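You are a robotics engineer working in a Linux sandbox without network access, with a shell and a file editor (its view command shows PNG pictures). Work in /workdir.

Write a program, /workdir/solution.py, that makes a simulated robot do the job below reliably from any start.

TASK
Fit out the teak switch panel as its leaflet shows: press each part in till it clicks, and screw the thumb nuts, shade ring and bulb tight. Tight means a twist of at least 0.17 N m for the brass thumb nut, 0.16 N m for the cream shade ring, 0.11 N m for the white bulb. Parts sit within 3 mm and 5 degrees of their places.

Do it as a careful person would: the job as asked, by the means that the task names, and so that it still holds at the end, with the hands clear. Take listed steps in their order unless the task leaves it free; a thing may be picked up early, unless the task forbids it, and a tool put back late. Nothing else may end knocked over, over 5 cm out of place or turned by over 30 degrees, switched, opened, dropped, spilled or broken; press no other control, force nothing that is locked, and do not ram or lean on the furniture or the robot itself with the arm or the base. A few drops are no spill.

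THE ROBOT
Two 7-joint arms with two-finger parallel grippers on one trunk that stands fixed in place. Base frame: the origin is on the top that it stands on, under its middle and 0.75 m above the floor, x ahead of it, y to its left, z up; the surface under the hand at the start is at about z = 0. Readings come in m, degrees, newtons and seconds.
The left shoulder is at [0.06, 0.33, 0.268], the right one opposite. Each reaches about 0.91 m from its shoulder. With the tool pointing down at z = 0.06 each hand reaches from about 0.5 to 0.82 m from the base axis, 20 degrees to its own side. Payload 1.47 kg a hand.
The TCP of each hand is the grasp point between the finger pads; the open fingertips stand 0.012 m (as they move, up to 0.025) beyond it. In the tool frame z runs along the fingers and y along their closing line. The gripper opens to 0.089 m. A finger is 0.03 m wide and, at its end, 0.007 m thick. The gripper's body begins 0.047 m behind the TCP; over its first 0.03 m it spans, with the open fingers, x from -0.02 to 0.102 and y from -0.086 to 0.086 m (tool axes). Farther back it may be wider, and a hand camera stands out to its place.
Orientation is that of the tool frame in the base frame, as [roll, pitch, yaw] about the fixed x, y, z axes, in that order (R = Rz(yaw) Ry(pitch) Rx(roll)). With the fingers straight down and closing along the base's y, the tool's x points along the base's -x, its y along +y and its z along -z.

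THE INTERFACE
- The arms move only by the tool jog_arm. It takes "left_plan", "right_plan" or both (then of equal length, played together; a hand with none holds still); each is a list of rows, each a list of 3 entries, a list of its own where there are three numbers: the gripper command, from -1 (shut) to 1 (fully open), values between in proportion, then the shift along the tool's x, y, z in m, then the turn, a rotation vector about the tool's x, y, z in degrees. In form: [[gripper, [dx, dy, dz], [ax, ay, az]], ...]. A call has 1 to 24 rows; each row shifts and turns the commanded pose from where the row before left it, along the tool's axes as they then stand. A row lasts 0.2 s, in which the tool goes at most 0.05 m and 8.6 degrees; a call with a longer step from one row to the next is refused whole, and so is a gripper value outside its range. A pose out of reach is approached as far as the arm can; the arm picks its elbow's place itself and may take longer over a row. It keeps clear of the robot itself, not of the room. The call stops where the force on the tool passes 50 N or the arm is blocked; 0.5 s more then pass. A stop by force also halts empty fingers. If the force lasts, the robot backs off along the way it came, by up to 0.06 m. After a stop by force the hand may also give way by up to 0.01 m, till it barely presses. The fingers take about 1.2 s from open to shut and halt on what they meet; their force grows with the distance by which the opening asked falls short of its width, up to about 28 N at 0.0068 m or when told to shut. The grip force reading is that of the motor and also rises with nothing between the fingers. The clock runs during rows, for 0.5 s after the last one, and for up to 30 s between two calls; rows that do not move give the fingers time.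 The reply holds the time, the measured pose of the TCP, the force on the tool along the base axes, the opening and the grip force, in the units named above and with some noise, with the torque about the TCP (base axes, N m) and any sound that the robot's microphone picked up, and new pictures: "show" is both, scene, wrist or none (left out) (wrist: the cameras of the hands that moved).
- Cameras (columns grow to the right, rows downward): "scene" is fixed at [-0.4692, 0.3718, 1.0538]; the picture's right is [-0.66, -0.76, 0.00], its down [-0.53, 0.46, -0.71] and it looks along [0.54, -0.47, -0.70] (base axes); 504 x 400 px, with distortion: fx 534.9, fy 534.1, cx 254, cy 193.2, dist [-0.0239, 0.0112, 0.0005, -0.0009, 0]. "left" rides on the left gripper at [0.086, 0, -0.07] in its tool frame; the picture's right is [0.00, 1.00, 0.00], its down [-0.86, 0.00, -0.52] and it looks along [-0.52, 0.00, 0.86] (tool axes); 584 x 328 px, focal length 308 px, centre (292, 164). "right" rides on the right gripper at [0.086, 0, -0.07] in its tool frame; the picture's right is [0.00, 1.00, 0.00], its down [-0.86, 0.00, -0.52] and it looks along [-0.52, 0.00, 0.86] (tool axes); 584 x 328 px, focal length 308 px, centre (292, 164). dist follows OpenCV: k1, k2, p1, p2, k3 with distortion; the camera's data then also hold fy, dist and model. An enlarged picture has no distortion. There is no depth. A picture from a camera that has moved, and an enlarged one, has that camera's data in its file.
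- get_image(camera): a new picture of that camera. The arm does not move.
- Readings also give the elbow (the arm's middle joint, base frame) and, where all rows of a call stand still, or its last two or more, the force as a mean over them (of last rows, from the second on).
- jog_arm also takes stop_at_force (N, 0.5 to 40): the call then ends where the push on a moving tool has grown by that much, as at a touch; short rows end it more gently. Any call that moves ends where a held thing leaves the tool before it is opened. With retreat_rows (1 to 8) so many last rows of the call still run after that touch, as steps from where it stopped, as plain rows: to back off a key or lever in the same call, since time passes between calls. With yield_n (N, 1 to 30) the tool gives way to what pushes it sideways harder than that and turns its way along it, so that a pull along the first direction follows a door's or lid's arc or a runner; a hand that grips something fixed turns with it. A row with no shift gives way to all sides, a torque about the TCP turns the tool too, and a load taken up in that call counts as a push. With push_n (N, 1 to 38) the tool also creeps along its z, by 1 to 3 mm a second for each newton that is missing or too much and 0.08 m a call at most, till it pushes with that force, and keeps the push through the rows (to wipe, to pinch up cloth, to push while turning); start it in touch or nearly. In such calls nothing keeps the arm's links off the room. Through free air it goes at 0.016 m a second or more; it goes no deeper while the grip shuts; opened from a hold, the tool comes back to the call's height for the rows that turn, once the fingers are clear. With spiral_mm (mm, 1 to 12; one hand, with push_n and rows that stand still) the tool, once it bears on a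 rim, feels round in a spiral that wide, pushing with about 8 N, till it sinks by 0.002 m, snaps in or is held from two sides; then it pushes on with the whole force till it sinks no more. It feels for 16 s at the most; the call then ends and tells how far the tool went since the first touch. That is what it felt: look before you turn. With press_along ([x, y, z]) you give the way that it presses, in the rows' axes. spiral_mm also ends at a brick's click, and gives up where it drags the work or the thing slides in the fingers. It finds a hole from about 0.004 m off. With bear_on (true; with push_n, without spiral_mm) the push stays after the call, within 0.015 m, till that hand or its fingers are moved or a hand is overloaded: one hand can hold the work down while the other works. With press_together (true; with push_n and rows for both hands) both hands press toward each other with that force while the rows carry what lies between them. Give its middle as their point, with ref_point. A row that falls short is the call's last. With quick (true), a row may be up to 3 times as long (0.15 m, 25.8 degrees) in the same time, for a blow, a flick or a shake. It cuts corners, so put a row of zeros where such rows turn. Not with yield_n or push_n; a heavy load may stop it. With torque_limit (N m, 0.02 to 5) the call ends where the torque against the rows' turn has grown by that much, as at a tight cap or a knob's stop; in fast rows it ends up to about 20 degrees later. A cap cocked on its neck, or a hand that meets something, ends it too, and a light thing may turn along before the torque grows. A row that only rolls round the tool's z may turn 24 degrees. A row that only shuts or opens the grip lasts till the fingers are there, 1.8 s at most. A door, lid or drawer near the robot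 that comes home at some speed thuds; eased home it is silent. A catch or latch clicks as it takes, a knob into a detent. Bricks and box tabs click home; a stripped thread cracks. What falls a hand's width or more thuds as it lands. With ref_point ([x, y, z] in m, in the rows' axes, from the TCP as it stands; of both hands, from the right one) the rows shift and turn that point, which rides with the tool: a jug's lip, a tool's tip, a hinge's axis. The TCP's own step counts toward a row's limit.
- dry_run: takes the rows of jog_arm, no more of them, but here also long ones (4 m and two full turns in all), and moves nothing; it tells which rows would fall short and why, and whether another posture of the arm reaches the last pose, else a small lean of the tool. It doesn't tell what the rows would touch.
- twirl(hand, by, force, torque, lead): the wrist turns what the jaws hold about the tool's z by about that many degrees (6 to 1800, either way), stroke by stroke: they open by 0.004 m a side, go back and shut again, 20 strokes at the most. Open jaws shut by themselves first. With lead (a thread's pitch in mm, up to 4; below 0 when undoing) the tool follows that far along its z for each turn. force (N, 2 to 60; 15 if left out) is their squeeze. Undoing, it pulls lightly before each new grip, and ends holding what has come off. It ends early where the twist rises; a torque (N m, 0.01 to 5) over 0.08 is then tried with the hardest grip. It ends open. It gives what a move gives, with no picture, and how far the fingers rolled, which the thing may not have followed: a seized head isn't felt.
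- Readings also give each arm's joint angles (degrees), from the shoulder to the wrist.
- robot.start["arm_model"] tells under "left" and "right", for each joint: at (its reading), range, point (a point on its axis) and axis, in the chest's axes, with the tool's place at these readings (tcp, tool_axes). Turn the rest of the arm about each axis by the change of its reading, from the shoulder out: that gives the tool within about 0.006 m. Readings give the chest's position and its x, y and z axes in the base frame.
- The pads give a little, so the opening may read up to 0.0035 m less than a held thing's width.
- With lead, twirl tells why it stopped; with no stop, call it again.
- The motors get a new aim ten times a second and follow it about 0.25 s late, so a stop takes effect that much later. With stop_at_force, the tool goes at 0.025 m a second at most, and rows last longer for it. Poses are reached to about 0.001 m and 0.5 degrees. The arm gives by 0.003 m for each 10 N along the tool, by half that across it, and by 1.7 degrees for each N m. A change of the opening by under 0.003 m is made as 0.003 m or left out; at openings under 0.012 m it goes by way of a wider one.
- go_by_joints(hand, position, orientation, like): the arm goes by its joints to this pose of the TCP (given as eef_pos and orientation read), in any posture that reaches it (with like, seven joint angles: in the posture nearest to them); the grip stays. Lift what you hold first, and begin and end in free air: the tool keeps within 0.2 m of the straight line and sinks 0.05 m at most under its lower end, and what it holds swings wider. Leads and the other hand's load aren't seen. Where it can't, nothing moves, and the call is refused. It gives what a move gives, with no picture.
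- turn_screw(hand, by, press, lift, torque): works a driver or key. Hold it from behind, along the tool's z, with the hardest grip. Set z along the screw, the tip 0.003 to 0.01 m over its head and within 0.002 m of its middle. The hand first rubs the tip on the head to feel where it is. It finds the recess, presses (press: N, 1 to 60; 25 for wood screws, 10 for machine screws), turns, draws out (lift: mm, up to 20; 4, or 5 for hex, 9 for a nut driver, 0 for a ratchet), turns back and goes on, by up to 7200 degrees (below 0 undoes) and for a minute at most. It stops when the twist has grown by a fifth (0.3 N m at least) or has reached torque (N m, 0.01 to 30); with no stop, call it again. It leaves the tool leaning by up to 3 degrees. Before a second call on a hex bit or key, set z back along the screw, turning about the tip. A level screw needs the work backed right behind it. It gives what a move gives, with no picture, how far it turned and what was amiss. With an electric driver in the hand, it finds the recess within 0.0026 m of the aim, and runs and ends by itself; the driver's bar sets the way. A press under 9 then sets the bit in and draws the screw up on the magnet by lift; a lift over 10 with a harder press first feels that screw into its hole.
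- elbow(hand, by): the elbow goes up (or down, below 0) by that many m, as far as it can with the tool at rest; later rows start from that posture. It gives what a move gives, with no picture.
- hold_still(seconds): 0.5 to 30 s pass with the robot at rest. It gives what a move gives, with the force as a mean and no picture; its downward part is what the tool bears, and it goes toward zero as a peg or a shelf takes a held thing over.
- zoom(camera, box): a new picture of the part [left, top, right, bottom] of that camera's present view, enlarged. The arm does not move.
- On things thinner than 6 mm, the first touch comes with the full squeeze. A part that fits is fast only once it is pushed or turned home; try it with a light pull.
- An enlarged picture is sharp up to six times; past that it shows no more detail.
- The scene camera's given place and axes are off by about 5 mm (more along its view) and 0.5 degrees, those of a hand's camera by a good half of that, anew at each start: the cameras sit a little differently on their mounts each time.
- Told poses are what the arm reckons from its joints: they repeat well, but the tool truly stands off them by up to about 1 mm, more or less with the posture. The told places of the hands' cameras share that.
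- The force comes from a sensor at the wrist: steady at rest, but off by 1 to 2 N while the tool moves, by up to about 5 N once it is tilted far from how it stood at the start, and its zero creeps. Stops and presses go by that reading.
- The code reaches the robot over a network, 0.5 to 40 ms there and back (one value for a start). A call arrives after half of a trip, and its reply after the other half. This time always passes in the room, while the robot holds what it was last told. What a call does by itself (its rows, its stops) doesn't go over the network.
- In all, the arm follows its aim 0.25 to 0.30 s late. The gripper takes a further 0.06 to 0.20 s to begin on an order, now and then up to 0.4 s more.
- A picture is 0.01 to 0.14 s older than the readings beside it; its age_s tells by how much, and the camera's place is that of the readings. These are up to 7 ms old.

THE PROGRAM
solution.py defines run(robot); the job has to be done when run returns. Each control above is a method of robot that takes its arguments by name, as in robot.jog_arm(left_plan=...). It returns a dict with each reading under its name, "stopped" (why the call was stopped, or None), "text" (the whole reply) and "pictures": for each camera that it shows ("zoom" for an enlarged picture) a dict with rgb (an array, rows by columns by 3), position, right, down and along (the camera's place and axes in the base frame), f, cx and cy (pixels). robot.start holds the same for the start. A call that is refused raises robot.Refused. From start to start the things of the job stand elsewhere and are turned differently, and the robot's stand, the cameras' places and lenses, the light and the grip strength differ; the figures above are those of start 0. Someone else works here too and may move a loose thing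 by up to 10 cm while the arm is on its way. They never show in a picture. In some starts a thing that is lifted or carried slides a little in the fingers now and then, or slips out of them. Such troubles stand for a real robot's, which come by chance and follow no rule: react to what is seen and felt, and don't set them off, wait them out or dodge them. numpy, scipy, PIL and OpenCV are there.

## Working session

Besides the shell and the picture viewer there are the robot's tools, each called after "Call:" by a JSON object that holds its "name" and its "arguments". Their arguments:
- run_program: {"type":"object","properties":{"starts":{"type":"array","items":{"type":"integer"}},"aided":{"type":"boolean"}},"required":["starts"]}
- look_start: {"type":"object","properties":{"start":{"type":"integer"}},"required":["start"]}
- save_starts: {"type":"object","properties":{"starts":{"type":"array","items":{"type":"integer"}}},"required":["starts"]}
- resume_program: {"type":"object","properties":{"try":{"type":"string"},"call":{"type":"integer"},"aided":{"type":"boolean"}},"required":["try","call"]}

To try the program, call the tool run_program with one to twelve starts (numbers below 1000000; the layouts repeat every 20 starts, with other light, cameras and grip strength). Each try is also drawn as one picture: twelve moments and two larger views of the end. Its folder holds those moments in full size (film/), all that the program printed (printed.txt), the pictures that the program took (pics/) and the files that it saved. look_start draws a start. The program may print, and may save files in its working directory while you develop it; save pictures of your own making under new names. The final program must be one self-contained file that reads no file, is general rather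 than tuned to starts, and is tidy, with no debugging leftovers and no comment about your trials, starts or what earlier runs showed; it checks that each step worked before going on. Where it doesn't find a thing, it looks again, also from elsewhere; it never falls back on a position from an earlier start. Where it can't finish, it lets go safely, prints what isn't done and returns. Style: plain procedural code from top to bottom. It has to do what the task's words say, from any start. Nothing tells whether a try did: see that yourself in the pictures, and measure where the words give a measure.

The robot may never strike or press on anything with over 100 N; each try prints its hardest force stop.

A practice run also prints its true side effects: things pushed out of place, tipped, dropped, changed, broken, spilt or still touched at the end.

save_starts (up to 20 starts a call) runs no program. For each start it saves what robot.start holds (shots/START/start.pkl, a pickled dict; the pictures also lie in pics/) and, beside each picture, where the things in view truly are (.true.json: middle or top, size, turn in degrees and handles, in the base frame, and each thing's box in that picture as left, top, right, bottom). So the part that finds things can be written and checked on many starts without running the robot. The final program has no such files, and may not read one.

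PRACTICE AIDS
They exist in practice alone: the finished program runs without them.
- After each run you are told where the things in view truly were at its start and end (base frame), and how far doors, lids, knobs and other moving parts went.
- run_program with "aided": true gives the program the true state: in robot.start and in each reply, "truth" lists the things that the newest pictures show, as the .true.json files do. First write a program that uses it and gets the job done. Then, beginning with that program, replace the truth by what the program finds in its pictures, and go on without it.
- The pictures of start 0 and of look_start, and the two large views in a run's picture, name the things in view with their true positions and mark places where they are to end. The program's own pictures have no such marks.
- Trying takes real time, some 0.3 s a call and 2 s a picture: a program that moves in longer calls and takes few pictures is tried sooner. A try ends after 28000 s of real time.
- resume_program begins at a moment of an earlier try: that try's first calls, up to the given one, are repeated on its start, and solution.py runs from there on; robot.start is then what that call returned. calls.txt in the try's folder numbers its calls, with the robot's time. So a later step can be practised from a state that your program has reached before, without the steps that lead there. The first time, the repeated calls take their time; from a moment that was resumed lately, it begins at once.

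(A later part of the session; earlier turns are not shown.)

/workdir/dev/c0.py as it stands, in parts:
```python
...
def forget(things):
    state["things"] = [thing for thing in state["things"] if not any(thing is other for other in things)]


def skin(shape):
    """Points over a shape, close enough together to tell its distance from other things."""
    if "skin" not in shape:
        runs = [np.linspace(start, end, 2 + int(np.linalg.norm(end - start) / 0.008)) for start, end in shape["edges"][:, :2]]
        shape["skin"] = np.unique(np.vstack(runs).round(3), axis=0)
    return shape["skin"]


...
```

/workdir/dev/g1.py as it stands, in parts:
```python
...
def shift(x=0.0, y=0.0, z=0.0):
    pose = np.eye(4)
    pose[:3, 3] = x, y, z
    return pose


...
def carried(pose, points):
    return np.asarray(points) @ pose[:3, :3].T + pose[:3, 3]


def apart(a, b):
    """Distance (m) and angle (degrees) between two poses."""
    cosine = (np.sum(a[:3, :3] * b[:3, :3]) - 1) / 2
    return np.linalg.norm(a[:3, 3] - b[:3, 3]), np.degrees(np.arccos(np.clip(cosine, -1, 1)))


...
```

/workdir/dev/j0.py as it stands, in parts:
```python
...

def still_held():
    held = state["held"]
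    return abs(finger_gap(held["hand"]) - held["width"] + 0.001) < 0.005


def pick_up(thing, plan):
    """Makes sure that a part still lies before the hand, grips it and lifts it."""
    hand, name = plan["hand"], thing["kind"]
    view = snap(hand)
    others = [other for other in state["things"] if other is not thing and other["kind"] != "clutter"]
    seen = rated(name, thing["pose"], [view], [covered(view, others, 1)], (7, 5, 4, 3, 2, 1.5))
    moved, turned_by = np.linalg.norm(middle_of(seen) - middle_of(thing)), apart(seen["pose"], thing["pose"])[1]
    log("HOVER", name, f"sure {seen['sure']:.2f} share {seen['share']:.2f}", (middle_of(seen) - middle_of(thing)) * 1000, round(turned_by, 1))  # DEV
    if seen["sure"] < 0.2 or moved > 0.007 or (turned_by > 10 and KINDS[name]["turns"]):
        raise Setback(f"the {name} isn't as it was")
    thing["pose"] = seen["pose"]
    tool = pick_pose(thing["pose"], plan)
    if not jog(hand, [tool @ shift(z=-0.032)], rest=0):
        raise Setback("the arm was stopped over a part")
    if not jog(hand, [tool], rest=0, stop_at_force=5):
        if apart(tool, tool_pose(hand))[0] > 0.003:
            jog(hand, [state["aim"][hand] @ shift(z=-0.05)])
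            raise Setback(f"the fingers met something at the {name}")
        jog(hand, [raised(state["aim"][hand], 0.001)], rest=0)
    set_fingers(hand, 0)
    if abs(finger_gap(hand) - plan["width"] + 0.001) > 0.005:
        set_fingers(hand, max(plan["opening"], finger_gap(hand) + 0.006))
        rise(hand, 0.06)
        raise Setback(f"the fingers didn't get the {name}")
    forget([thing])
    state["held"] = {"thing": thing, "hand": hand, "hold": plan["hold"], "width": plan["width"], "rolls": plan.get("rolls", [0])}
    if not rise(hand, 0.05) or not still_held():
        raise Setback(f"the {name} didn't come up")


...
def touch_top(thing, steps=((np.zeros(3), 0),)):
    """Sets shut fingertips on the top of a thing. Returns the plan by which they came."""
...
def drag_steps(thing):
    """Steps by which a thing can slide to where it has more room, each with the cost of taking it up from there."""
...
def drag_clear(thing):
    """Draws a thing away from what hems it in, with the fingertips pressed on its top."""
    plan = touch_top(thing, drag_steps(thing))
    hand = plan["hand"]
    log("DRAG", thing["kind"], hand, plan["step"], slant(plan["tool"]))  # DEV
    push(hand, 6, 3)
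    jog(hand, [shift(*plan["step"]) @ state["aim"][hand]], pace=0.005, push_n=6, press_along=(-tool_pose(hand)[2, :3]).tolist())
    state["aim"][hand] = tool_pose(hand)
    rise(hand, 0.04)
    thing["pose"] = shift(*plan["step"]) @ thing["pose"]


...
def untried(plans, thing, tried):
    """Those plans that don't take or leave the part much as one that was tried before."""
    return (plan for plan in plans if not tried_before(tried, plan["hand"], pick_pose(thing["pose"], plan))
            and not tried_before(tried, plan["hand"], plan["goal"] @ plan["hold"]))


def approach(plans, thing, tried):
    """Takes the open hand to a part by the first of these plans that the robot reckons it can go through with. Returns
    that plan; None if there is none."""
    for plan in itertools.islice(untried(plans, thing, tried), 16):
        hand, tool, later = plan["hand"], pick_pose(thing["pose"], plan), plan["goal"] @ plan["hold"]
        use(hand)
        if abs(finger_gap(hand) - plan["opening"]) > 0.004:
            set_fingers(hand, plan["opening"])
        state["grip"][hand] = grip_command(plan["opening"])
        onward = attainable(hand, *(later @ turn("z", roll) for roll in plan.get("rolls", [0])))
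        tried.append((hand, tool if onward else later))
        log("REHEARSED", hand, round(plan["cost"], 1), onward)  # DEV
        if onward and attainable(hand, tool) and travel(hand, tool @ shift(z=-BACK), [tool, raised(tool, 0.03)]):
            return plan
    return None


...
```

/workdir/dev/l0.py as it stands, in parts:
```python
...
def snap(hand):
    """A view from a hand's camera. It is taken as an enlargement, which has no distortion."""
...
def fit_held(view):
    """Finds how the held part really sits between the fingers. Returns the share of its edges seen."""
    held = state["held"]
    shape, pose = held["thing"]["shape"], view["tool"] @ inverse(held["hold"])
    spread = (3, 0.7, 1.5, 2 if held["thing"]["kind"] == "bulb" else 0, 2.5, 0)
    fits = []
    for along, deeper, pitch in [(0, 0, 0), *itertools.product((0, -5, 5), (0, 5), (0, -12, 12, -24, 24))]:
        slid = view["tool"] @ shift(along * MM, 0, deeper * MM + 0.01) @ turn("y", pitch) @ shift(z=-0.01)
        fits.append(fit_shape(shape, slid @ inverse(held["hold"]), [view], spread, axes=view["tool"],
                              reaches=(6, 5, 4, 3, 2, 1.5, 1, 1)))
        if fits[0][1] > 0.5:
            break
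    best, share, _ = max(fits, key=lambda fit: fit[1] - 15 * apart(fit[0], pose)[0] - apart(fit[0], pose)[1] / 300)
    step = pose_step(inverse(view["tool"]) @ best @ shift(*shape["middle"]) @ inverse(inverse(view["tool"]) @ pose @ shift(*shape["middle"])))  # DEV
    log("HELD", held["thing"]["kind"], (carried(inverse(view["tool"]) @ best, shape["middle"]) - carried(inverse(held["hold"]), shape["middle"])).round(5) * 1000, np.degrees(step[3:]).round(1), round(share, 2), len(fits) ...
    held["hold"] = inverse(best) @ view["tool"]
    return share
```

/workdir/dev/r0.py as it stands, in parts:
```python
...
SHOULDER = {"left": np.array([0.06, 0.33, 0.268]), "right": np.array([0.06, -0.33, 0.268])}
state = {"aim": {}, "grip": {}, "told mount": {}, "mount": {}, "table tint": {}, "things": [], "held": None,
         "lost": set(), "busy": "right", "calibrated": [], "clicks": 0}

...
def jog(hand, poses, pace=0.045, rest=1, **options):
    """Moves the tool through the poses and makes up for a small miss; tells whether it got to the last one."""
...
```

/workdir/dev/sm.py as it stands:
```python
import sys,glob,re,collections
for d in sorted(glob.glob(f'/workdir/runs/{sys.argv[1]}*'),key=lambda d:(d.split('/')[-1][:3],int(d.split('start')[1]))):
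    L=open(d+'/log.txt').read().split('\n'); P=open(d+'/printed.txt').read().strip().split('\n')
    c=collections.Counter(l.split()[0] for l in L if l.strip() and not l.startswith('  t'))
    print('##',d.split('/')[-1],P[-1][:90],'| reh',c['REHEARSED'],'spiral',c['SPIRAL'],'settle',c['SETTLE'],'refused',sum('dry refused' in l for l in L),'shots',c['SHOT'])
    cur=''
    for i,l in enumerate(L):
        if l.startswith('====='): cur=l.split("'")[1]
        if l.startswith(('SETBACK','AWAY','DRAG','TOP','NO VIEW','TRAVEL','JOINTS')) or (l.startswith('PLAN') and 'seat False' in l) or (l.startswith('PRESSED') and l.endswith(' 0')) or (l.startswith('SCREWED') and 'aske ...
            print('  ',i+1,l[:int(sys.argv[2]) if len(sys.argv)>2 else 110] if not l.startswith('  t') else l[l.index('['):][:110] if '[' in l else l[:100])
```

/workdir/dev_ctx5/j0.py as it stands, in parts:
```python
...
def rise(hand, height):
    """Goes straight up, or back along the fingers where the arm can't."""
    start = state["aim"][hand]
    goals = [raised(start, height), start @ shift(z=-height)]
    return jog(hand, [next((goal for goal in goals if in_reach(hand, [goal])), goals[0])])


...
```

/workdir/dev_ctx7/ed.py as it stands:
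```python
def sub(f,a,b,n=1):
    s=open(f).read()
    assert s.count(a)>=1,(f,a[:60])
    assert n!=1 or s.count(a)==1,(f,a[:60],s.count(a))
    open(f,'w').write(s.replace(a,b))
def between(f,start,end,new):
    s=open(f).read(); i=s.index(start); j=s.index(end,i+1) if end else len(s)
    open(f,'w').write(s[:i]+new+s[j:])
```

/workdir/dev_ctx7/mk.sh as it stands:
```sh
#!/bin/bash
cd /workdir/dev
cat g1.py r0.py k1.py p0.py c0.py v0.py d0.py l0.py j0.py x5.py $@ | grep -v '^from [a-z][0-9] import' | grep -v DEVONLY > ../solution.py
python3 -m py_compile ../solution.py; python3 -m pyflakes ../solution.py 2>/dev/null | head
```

View /workdir/tmp/o.png

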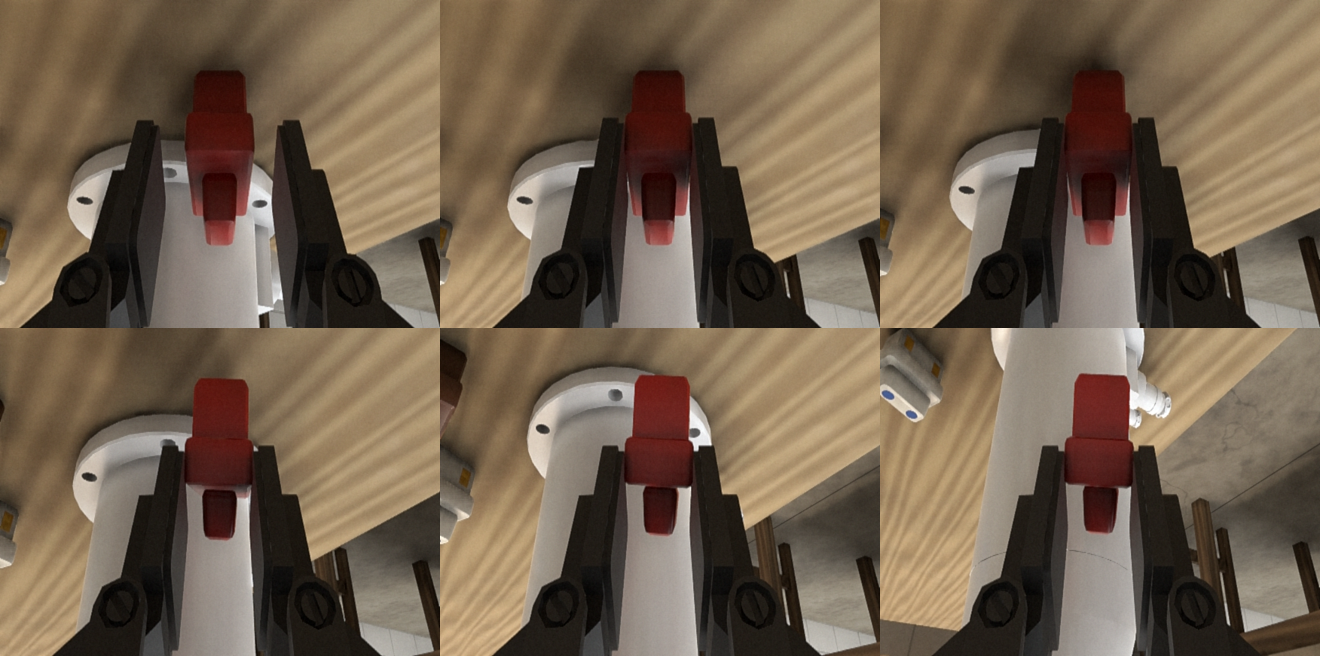

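```bash
cd /workdir/dev; python3 - <<'E'
from ed import *
sub('j0.py','''    if not rise(hand, 0.05) or not still_held():''','''    for shoulder in SHOULDER.values():
        offsets = (carried(thing["pose"], skin(thing["shape"])) - shoulder)[:, :2]
        nearest = offsets[np.linalg.norm(offsets, axis=1).argmin()]
        if np.linalg.norm(nearest) < COLUMN_BERTH:
            jog(hand, [shift(*nearest * (COLUMN_BERTH / np.linalg.norm(nearest) - 1), 0.008) @ state["aim"][hand]], pace=0.008)
    if not rise(hand, 0.05) or not still_held():''')
sub('j0.py','''    """Makes sure that a part still lies before the hand, grips it and lifts it."""''','''    """Makes sure that a part still lies before the hand, grips it, draws it clear of the columns and lifts it."""''')
sub('j0.py','''parts


def still_held''','''parts

COLUMN_BERTH = 0.08


def still_held''')
sub('l0.py','''    best, share, _ = max(fits, key=lambda fit: fit[1] - 15 * apart(fit[0], pose)[0] - apart(fit[0], pose)[1] / 300)
''','''    middle = shift(*shape["middle"])
    best, share, _ = max(fits, key=lambda fit: fit[1] - np.dot(apart(fit[0] @ middle, pose @ middle), (12, 0.003)))
''')
sub('l0.py','(0, -12, 12, -24, 24))]','(0, -14, 14, -28, 28))]')
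E
OMP_NUM_THREADS=1 python3 rec.py cf 030_start104 17 18 | grep HELD; python3 sm.py 030_start112 150 | grep -v TRAVEL; grep -n "charger" ../runs/030_start112/log.txt | head -14 | cut -c1-200
```

```text
HELD red module [7.59 0.53 6.73] [ 0.  27.7 -0. ] 0.73 31
HELD red module [6.   0.21 2.09] [ 0.  15.6 -0. ] 0.66 31
## 030_start112 All parts are fitted. | reh 39 spiral 1 settle 35 refused 0 shots 147
   545 AWAY charger right seat False c7.0 w36 o43 s12/12 a0 [ 0.452 -0.235  0.011] [0.3   0.113 0.011]
   558 SETBACK cover strip the fingers didn't get the charger
   573 AWAY charger right seat False c6.2 w36 o43 s12/12 a0 [ 0.451 -0.231  0.011] [0.33  0.165 0.011]
   583 SETBACK cover strip the fingers didn't get the charger
   601 AWAY charger left seat False c6.5 w36 o43 s12/12 a0 [ 0.45  -0.231  0.011] [0.289 0.124 0.011]
   612 SETBACK cover strip the fingers didn't get the charger
   625 AWAY charger left seat False c6.1 w36 o43 s12/12 a0 [ 0.45  -0.232  0.011] [0.33  0.165 0.011]
   630 SETBACK cover strip the charger isn't as it was
   648 AWAY charger right seat False c7.0 w36 o43 s22/22 a0 [ 0.451 -0.231  0.011] [0.289 0.154 0.011]
   658 SETBACK cover strip the fingers didn't get the charger
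   673 AWAY charger right seat False c5.7 w36 o43 s12/12 a0 [ 0.45  -0.228  0.011] [0.3   0.113 0.011]
   683 SETBACK cover strip the fingers didn't get the charger
   696 AWAY charger right seat False c7.0 w36 o47 s22/22 a0 [ 0.45  -0.229  0.011] [0.315 0.169 0.011]
   704 SETBACK cover strip the charger isn't as it was
   717 AWAY charger right seat False c7.8 w60 o67 s12/12 a0 [ 0.45  -0.229  0.011] [ 0.314 -0.512  0.011]
   723 SETBACK cover strip the charger isn't as it was
   734 AWAY charger right seat False c7.7 w60 o67 s12/12 a0 [ 0.45  -0.229  0.011] [0.345 0.139 0.011]
   1324 SETBACK bulb there is no way for the arm
   1385 PLAN bulb left seat False c-0.2 w46 o62 s12/12 a0 [ 0.214 -0.335  0.039] [0.432 0.346 0.   ]
103:SPOT [ 0.454 -0.228  0.015] ('charger', 0.43)
178:THING charger [ 0.454 -0.236  0.011] 0.0 0.43 
537:SPOT [ 0.456 -0.235  0.015] ('charger', 0.63)
545:AWAY charger right seat False c7.0 w36 o43 s12/12 a0 [ 0.452 -0.235  0.011] [0.3   0.113 0.011]
552:HOVER charger sure 0.42 share 0.50 [-2.272 -2.494  0.   ] 2.5
558:SETBACK cover strip the fingers didn't get the charger
568:SPOT [ 0.449 -0.232  0.015] ('charger', 0.52)
573:AWAY charger right seat False c6.2 w36 o43 s12/12 a0 [ 0.451 -0.231  0.011] [0.33  0.165 0.011]
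577:HOVER charger sure 0.20 share 0.43 [0.892 1.066 0.   ] 3.8
583:SETBACK cover strip the fingers didn't get the charger
593:SPOT [ 0.448 -0.23   0.015] ('charger', 0.53)
601:AWAY charger left seat False c6.5 w36 o43 s12/12 a0 [ 0.45  -0.231  0.011] [0.289 0.124 0.011]
606:HOVER charger sure 0.26 share 0.46 [-0.644 -0.938  0.   ] 0.7
612:SETBACK cover strip the fingers didn't get the charger
```

```bash
cd /workdir/dev; sed -n '535,584p' ../runs/030_start112/log.txt | cut -c1-150 | grep -v SPOT; grep -o '"name": "[^"]*charger[^}]*}' ../shots/12/pics/*.true.json | head -2 | cut -c1-400; OMP_NUM_THREADS=1 python3 rec.py n 030_start112 $(sed -n '535,584p' ../runs/030_start112/log.txt | grep SHOT | cut -d' ' -f2)
```

```text
  t443 jog l 437.2 -202.9 124.6 | 180.0 -31.0 -59.8 F -0.1 0.1 0.1 T 0.00 0.00 0.01 g 0.0888 0.0 q 54 27 1 112 11 10 -15   
SHOT 51
  t450 jog l 252.4 100.3 300.0 | 179.8 0.1 -50.2 F -0.3 0.1 0.1 T -0.02 -0.04 0.00 g 0.0888 0.0 q 58 -36 -6 137 -3 79 3   
  t451 go_ l 252.9 100.8 360.3 | -180.0 -0.3 -49.9 F -0.7 0.2 -0.1 T -0.02 -0.08 0.00 g 0.0888 0.1 q 48 -34 1 126 0 88 -1   
  t455 go_ l 111.5 626.0 360.5 | -179.9 0.2 80.0 F -0.3 0.1 0.0 T -0.01 -0.04 0.01 g 0.0888 0.1 q -82 -34 1 126 1 88 -1   
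  t456 go_ l -274.9 728.2 299.8 | 180.0 0.3 130.1 F -0.6 0.4 -0.1 T -0.06 -0.09 0.01 g 0.0888 0.0 q -127 8 -4 95 0 77 -0   
  t459 go_ r 111.6 -625.8 360.0 | 179.8 -0.1 -80.0 F 0.4 0.0 0.1 T 0.00 0.07 0.01 g 0.0888 0.1 q -80 -34 0 126 -0 88 0   
  t461 jog r 111.9 -625.3 360.0 | 179.8 -0.1 -80.0 F 0.2 -0.2 -0.1 T 0.03 0.04 0.02 g 0.0428 0.0 q -80 -34 0 126 -0 88 0   
REHEARSED right 7.0 True True
AWAY charger right seat False c7.0 w36 o43 s12/12 a0 [ 0.452 -0.235  0.011] [0.3   0.113 0.011]
  t466 jog r 449.3 -240.0 116.1 | 179.8 -12.2 55.6 F 0.0 -0.3 0.1 T 0.04 0.02 0.01 g 0.0428 0.0 q -18 -9 29 148 24 33 -64   
SETTLE 0.0025 0.3
  t467 jog r 449.2 -240.5 116.2 | 179.8 -12.3 55.5 F 0.0 -0.3 0.1 T 0.04 0.02 0.01 g 0.0428 0.1 q -18 -9 29 148 24 33 -64   
  t468 jog r 449.2 -242.1 113.5 | -179.9 -12.2 55.7 F 0.1 -0.3 0.1 T 0.05 0.03 0.02 g 0.0428 0.0 q -18 -8 29 148 24 33 -65   
  t468 jog r 449.1 -242.0 113.5 | -179.9 -12.2 55.7 F 0.0 -0.2 -0.1 T 0.04 0.01 0.01 g 0.0428 0.0 q -18 -8 29 148 24 33 -65   
SHOT 52
HOVER charger sure 0.42 share 0.50 [-2.272 -2.494  0.   ] 2.5
  t469 jog r 450.4 -235.7 71.9 | -179.9 -11.9 58.3 F -0.5 -0.4 -0.4 T 0.06 -0.05 0.01 g 0.0428 0.0 q -18 0 30 149 21 24 -66   
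  t471 jog r 454.2 -230.0 41.1 | 180.0 -11.9 58.2 F 0.0 -0.3 0.3 T 0.03 0.01 0.02 g 0.0428 0.0 q -17 7 29 149 17 17 -62 {'stop_at_force': 5}  
  t472 jog r 454.0 -230.0 41.1 | 179.9 -11.9 58.2 F -0.3 -0.2 0.6 T 0.04 -0.01 0.02 g 0.042 27.6 q -17 7 29 149 17 17 -62   
  t473 jog r 454.0 -230.0 41.0 | 179.9 -11.9 58.2 F -0.1 -0.3 0.3 T 0.05 0.00 0.02 g 0.0476 0.0 q -17 7 29 149 17 17 -62   
  t474 jog r 453.4 -230.3 101.5 | 179.9 -12.0 58.2 F -0.2 -0.2 0.1 T 0.02 -0.02 0.01 g 0.0476 0.1 q -18 -5 30 147 22 30 -64   
SETBACK cover strip the fingers didn't get the charger
  t475 jog r 454.5 -230.1 140.9 | 179.9 -11.7 58.2 F -0.2 -0.3 -0.1 T 0.05 -0.02 0.01 g 0.0476 0.0 q -21 -11 32 145 23 39 -65   
  t477 jog r 350.9 -255.3 300.4 | 179.8 0.1 14.3 F 0.3 0.1 -0.1 T -0.02 0.06 0.01 g 0.0888 0.1 q -27 -42 30 136 20 83 -21   
  t479 go_ r 351.1 -257.6 359.9 | 179.8 -0.1 14.4 F 0.2 0.4 0.1 T -0.06 0.05 0.01 g 0.0888 0.0 q 14 -34 0 126 0 88 -0   
  t481 jog r 392.4 -121.6 197.2 | -179.8 -31.1 39.6 F -0.7 -1.1 0.5 T 0.12 -0.05 0.05 g 0.0888 0.1 q 32 -30 0 163 14 17 -20   
  t482 jog r 392.5 -121.7 197.0 | -179.8 -31.0 39.6 F -0.7 -1.1 0.5 T 0.12 -0.05 0.04 g 0.0888 0.1 q 32 -30 0 163 14 17 -20   
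SHOT 53
  t484 jog r 432.2 -269.9 122.2 | -179.8 -31.0 60.0 F -0.9 -0.7 -0.5 T 0.13 -0.11 -0.01 g 0.0888 0.2 q 52 -24 -55 159 20 22 -81   
  t484 jog r 432.2 -269.9 122.2 | -179.9 -31.0 60.0 F -0.5 -0.5 0.1 T 0.06 -0.05 0.00 g 0.0888 0.1 q 52 -25 -55 159 20 22 -81   
SHOT 54
  t491 jog r 356.5 -281.8 300.8 | 179.8 -0.1 9.0 F 0.3 0.1 0.0 T -0.02 0.06 0.01 g 0.0888 0.1 q 12 -35 -2 136 -2 79 2   
  t492 go_ r 356.0 -282.2 360.0 | 179.8 -0.1 9.1 F 0.3 -0.1 -0.1 T 0.02 0.06 0.01 g 0.0888 0.1 q 9 -34 0 126 -0 88 0   
  t494 jog r 356.1 -282.2 360.0 | 179.8 -0.1 9.1 F 0.3 -0.2 -0.1 T 0.03 0.05 0.01 g 0.0432 0.0 q 9 -34 0 126 -0 88 0   
REHEARSED right 6.2 True True
AWAY charger right seat False c6.2 w36 o43 s12/12 a0 [ 0.451 -0.231  0.011] [0.33  0.165 0.011]
  t499 jog r 446.1 -236.7 113.9 | 179.8 11.8 -125.9 F -0.3 -0.3 0.3 T 0.04 -0.01 0.01 g 0.0432 0.0 q -13 -8 24 149 22 32 119   
  t499 jog r 446.2 -236.7 114.2 | 179.9 11.9 -125.8 F -0.2 -0.3 0.3 T 0.04 -0.01 0.01 g 0.0432 0.0 q -13 -8 24 149 22 32 119   
SHOT 55
HOVER charger sure 0.20 share 0.43 [0.892 1.066 0.   ] 3.8
  t500 jog r 452.6 -228.6 72.2 | -180.0 12.0 -122.0 F -0.2 -0.3 0.0 T 0.04 -0.01 0.01 g 0.0432 0.1 q -12 1 25 149 21 24 116   
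  t502 jog r 456.3 -222.8 40.9 | -179.8 12.0 -122.0 F 0.1 -0.3 0.4 T 0.00 -0.03 0.02 g 0.0436 0.5 q -11 8 25 148 18 17 118 {'stop_at_force': 5}  
  t504 jog r 456.8 -223.0 41.0 | 179.8 11.9 -122.0 F -0.1 0.1 0.3 T 0.01 0.00 0.01 g 0.0416 27.3 q -11 8 24 148 18 18 118   
  t505 jog r 456.8 -223.0 41.0 | 179.8 11.9 -122.0 F -0.1 -0.2 -0.1 T 0.03 0.00 0.01 g 0.0476 0.1 q -11 8 24 148 18 18 118   
  t506 jog r 456.1 -223.1 100.2 | 179.9 11.9 -122.1 F 0.3 0.0 -0.1 T 0.00 0.05 0.02 g 0.0476 0.1 q -11 -4 24 147 20 30 118   
SETBACK cover strip the fingers didn't get the charger
  t507 jog r 456.7 -223.3 140.7 | 179.9 12.0 -122.0 F -0.3 -0.2 0.1 T 0.02 -0.03 0.01 g 0.0476 0.0 q -12 -10 24 144 20 38 118   
../shots/12/pics/000_left.true.json:"name": "black charger", "centre": [0.453, -0.235, 0.018], "size": [0.036, 0.022, 0.06], "yaw": 148.0, "tilt": 90, "foot_top_z": [0.0, 0.036], "box": [27, 109, 87, 150]}
../shots/12/pics/000_right.true.json:"name": "black charger", "centre": [0.453, -0.235, 0.018], "size": [0.036, 0.022, 0.06], "yaw": 148.0, "tilt": 90, "foot_top_z": [0.0, 0.036], "box": [368, 69, 422, 112]}
```

View /workdir/tmp/o.png

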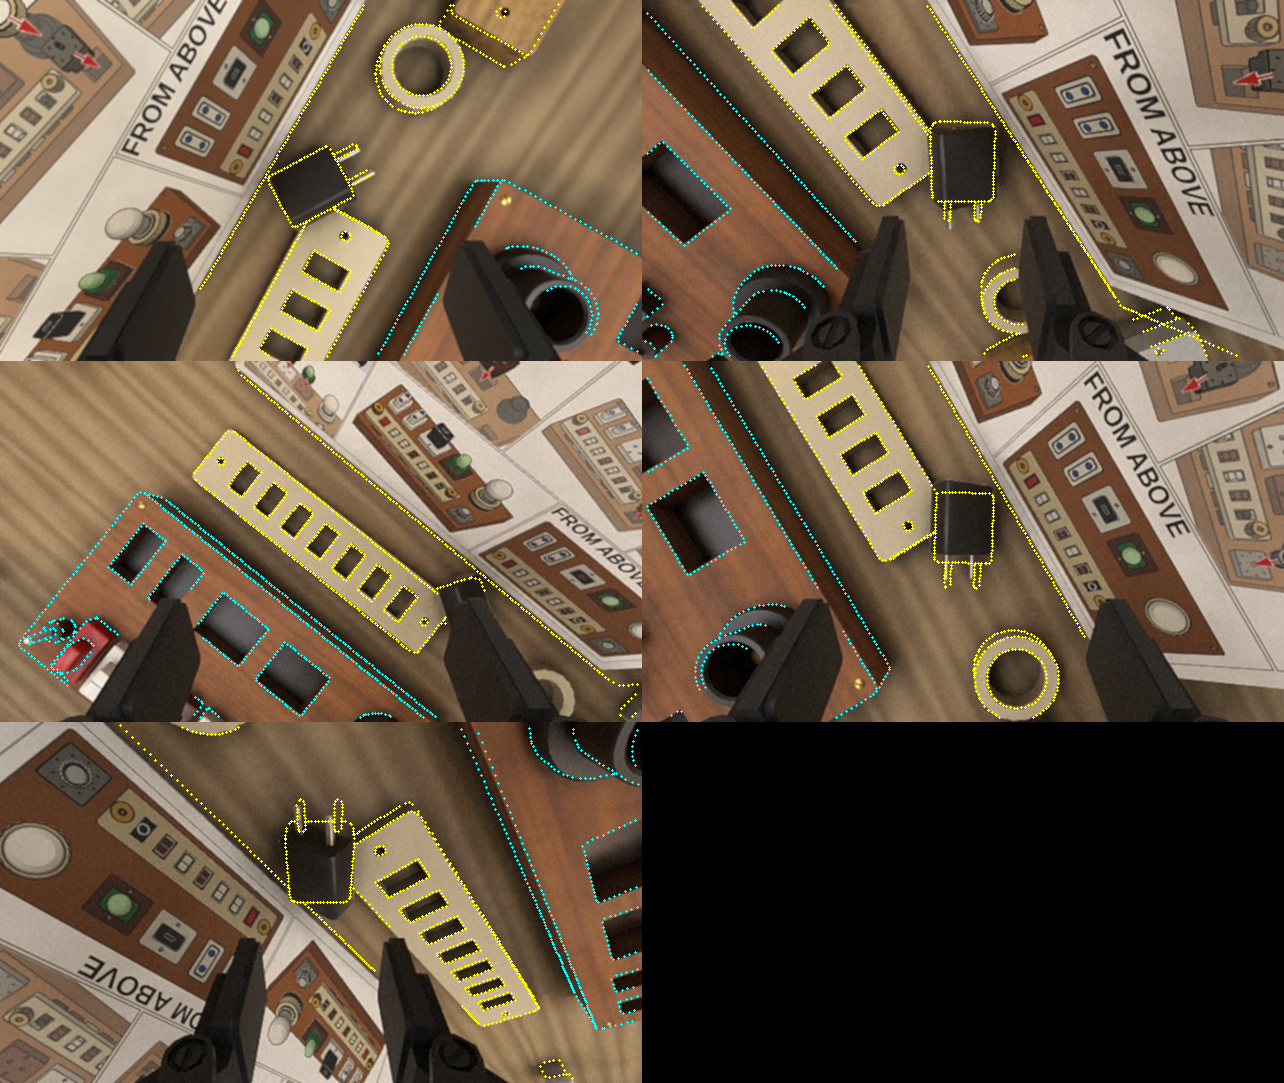

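```bash
cd /workdir/dev; python3 - <<'E'
from ed import *
sub('r0.py','"clicks": 0}','"clicks": 0, "misses": 0}')
sub('j0.py','''    hand, name = plan["hand"], thing["kind"]
    view = snap(hand)
''','''    hand, name = plan["hand"], thing["kind"]
    state["misses"] += 1
    view = snap(hand)
''')
sub('j0.py','''    forget([thing])
    state["held"] = {"thing"''','''    forget([thing])
    state["misses"] = 0
    state["held"] = {"thing"''')
sub('j0.py','''    plan = touch_top(thing, drag_steps(thing))
''','''    state["misses"] = 0
    plan = touch_top(thing, drag_steps(thing))
''')
sub('j0.py','''    that plan; None if there is none."""
    for plan in itertools.islice(untried(plans, thing, tried), 16):''','''    that plan; None if there is none, or if the fingers keep missing, as at a part that leans on something."""
    for plan in itertools.islice(untried(plans, thing, tried), 16 if state["misses"] < 2 else 0):''')
E
./mk.sh
```

```text
(no output)
```

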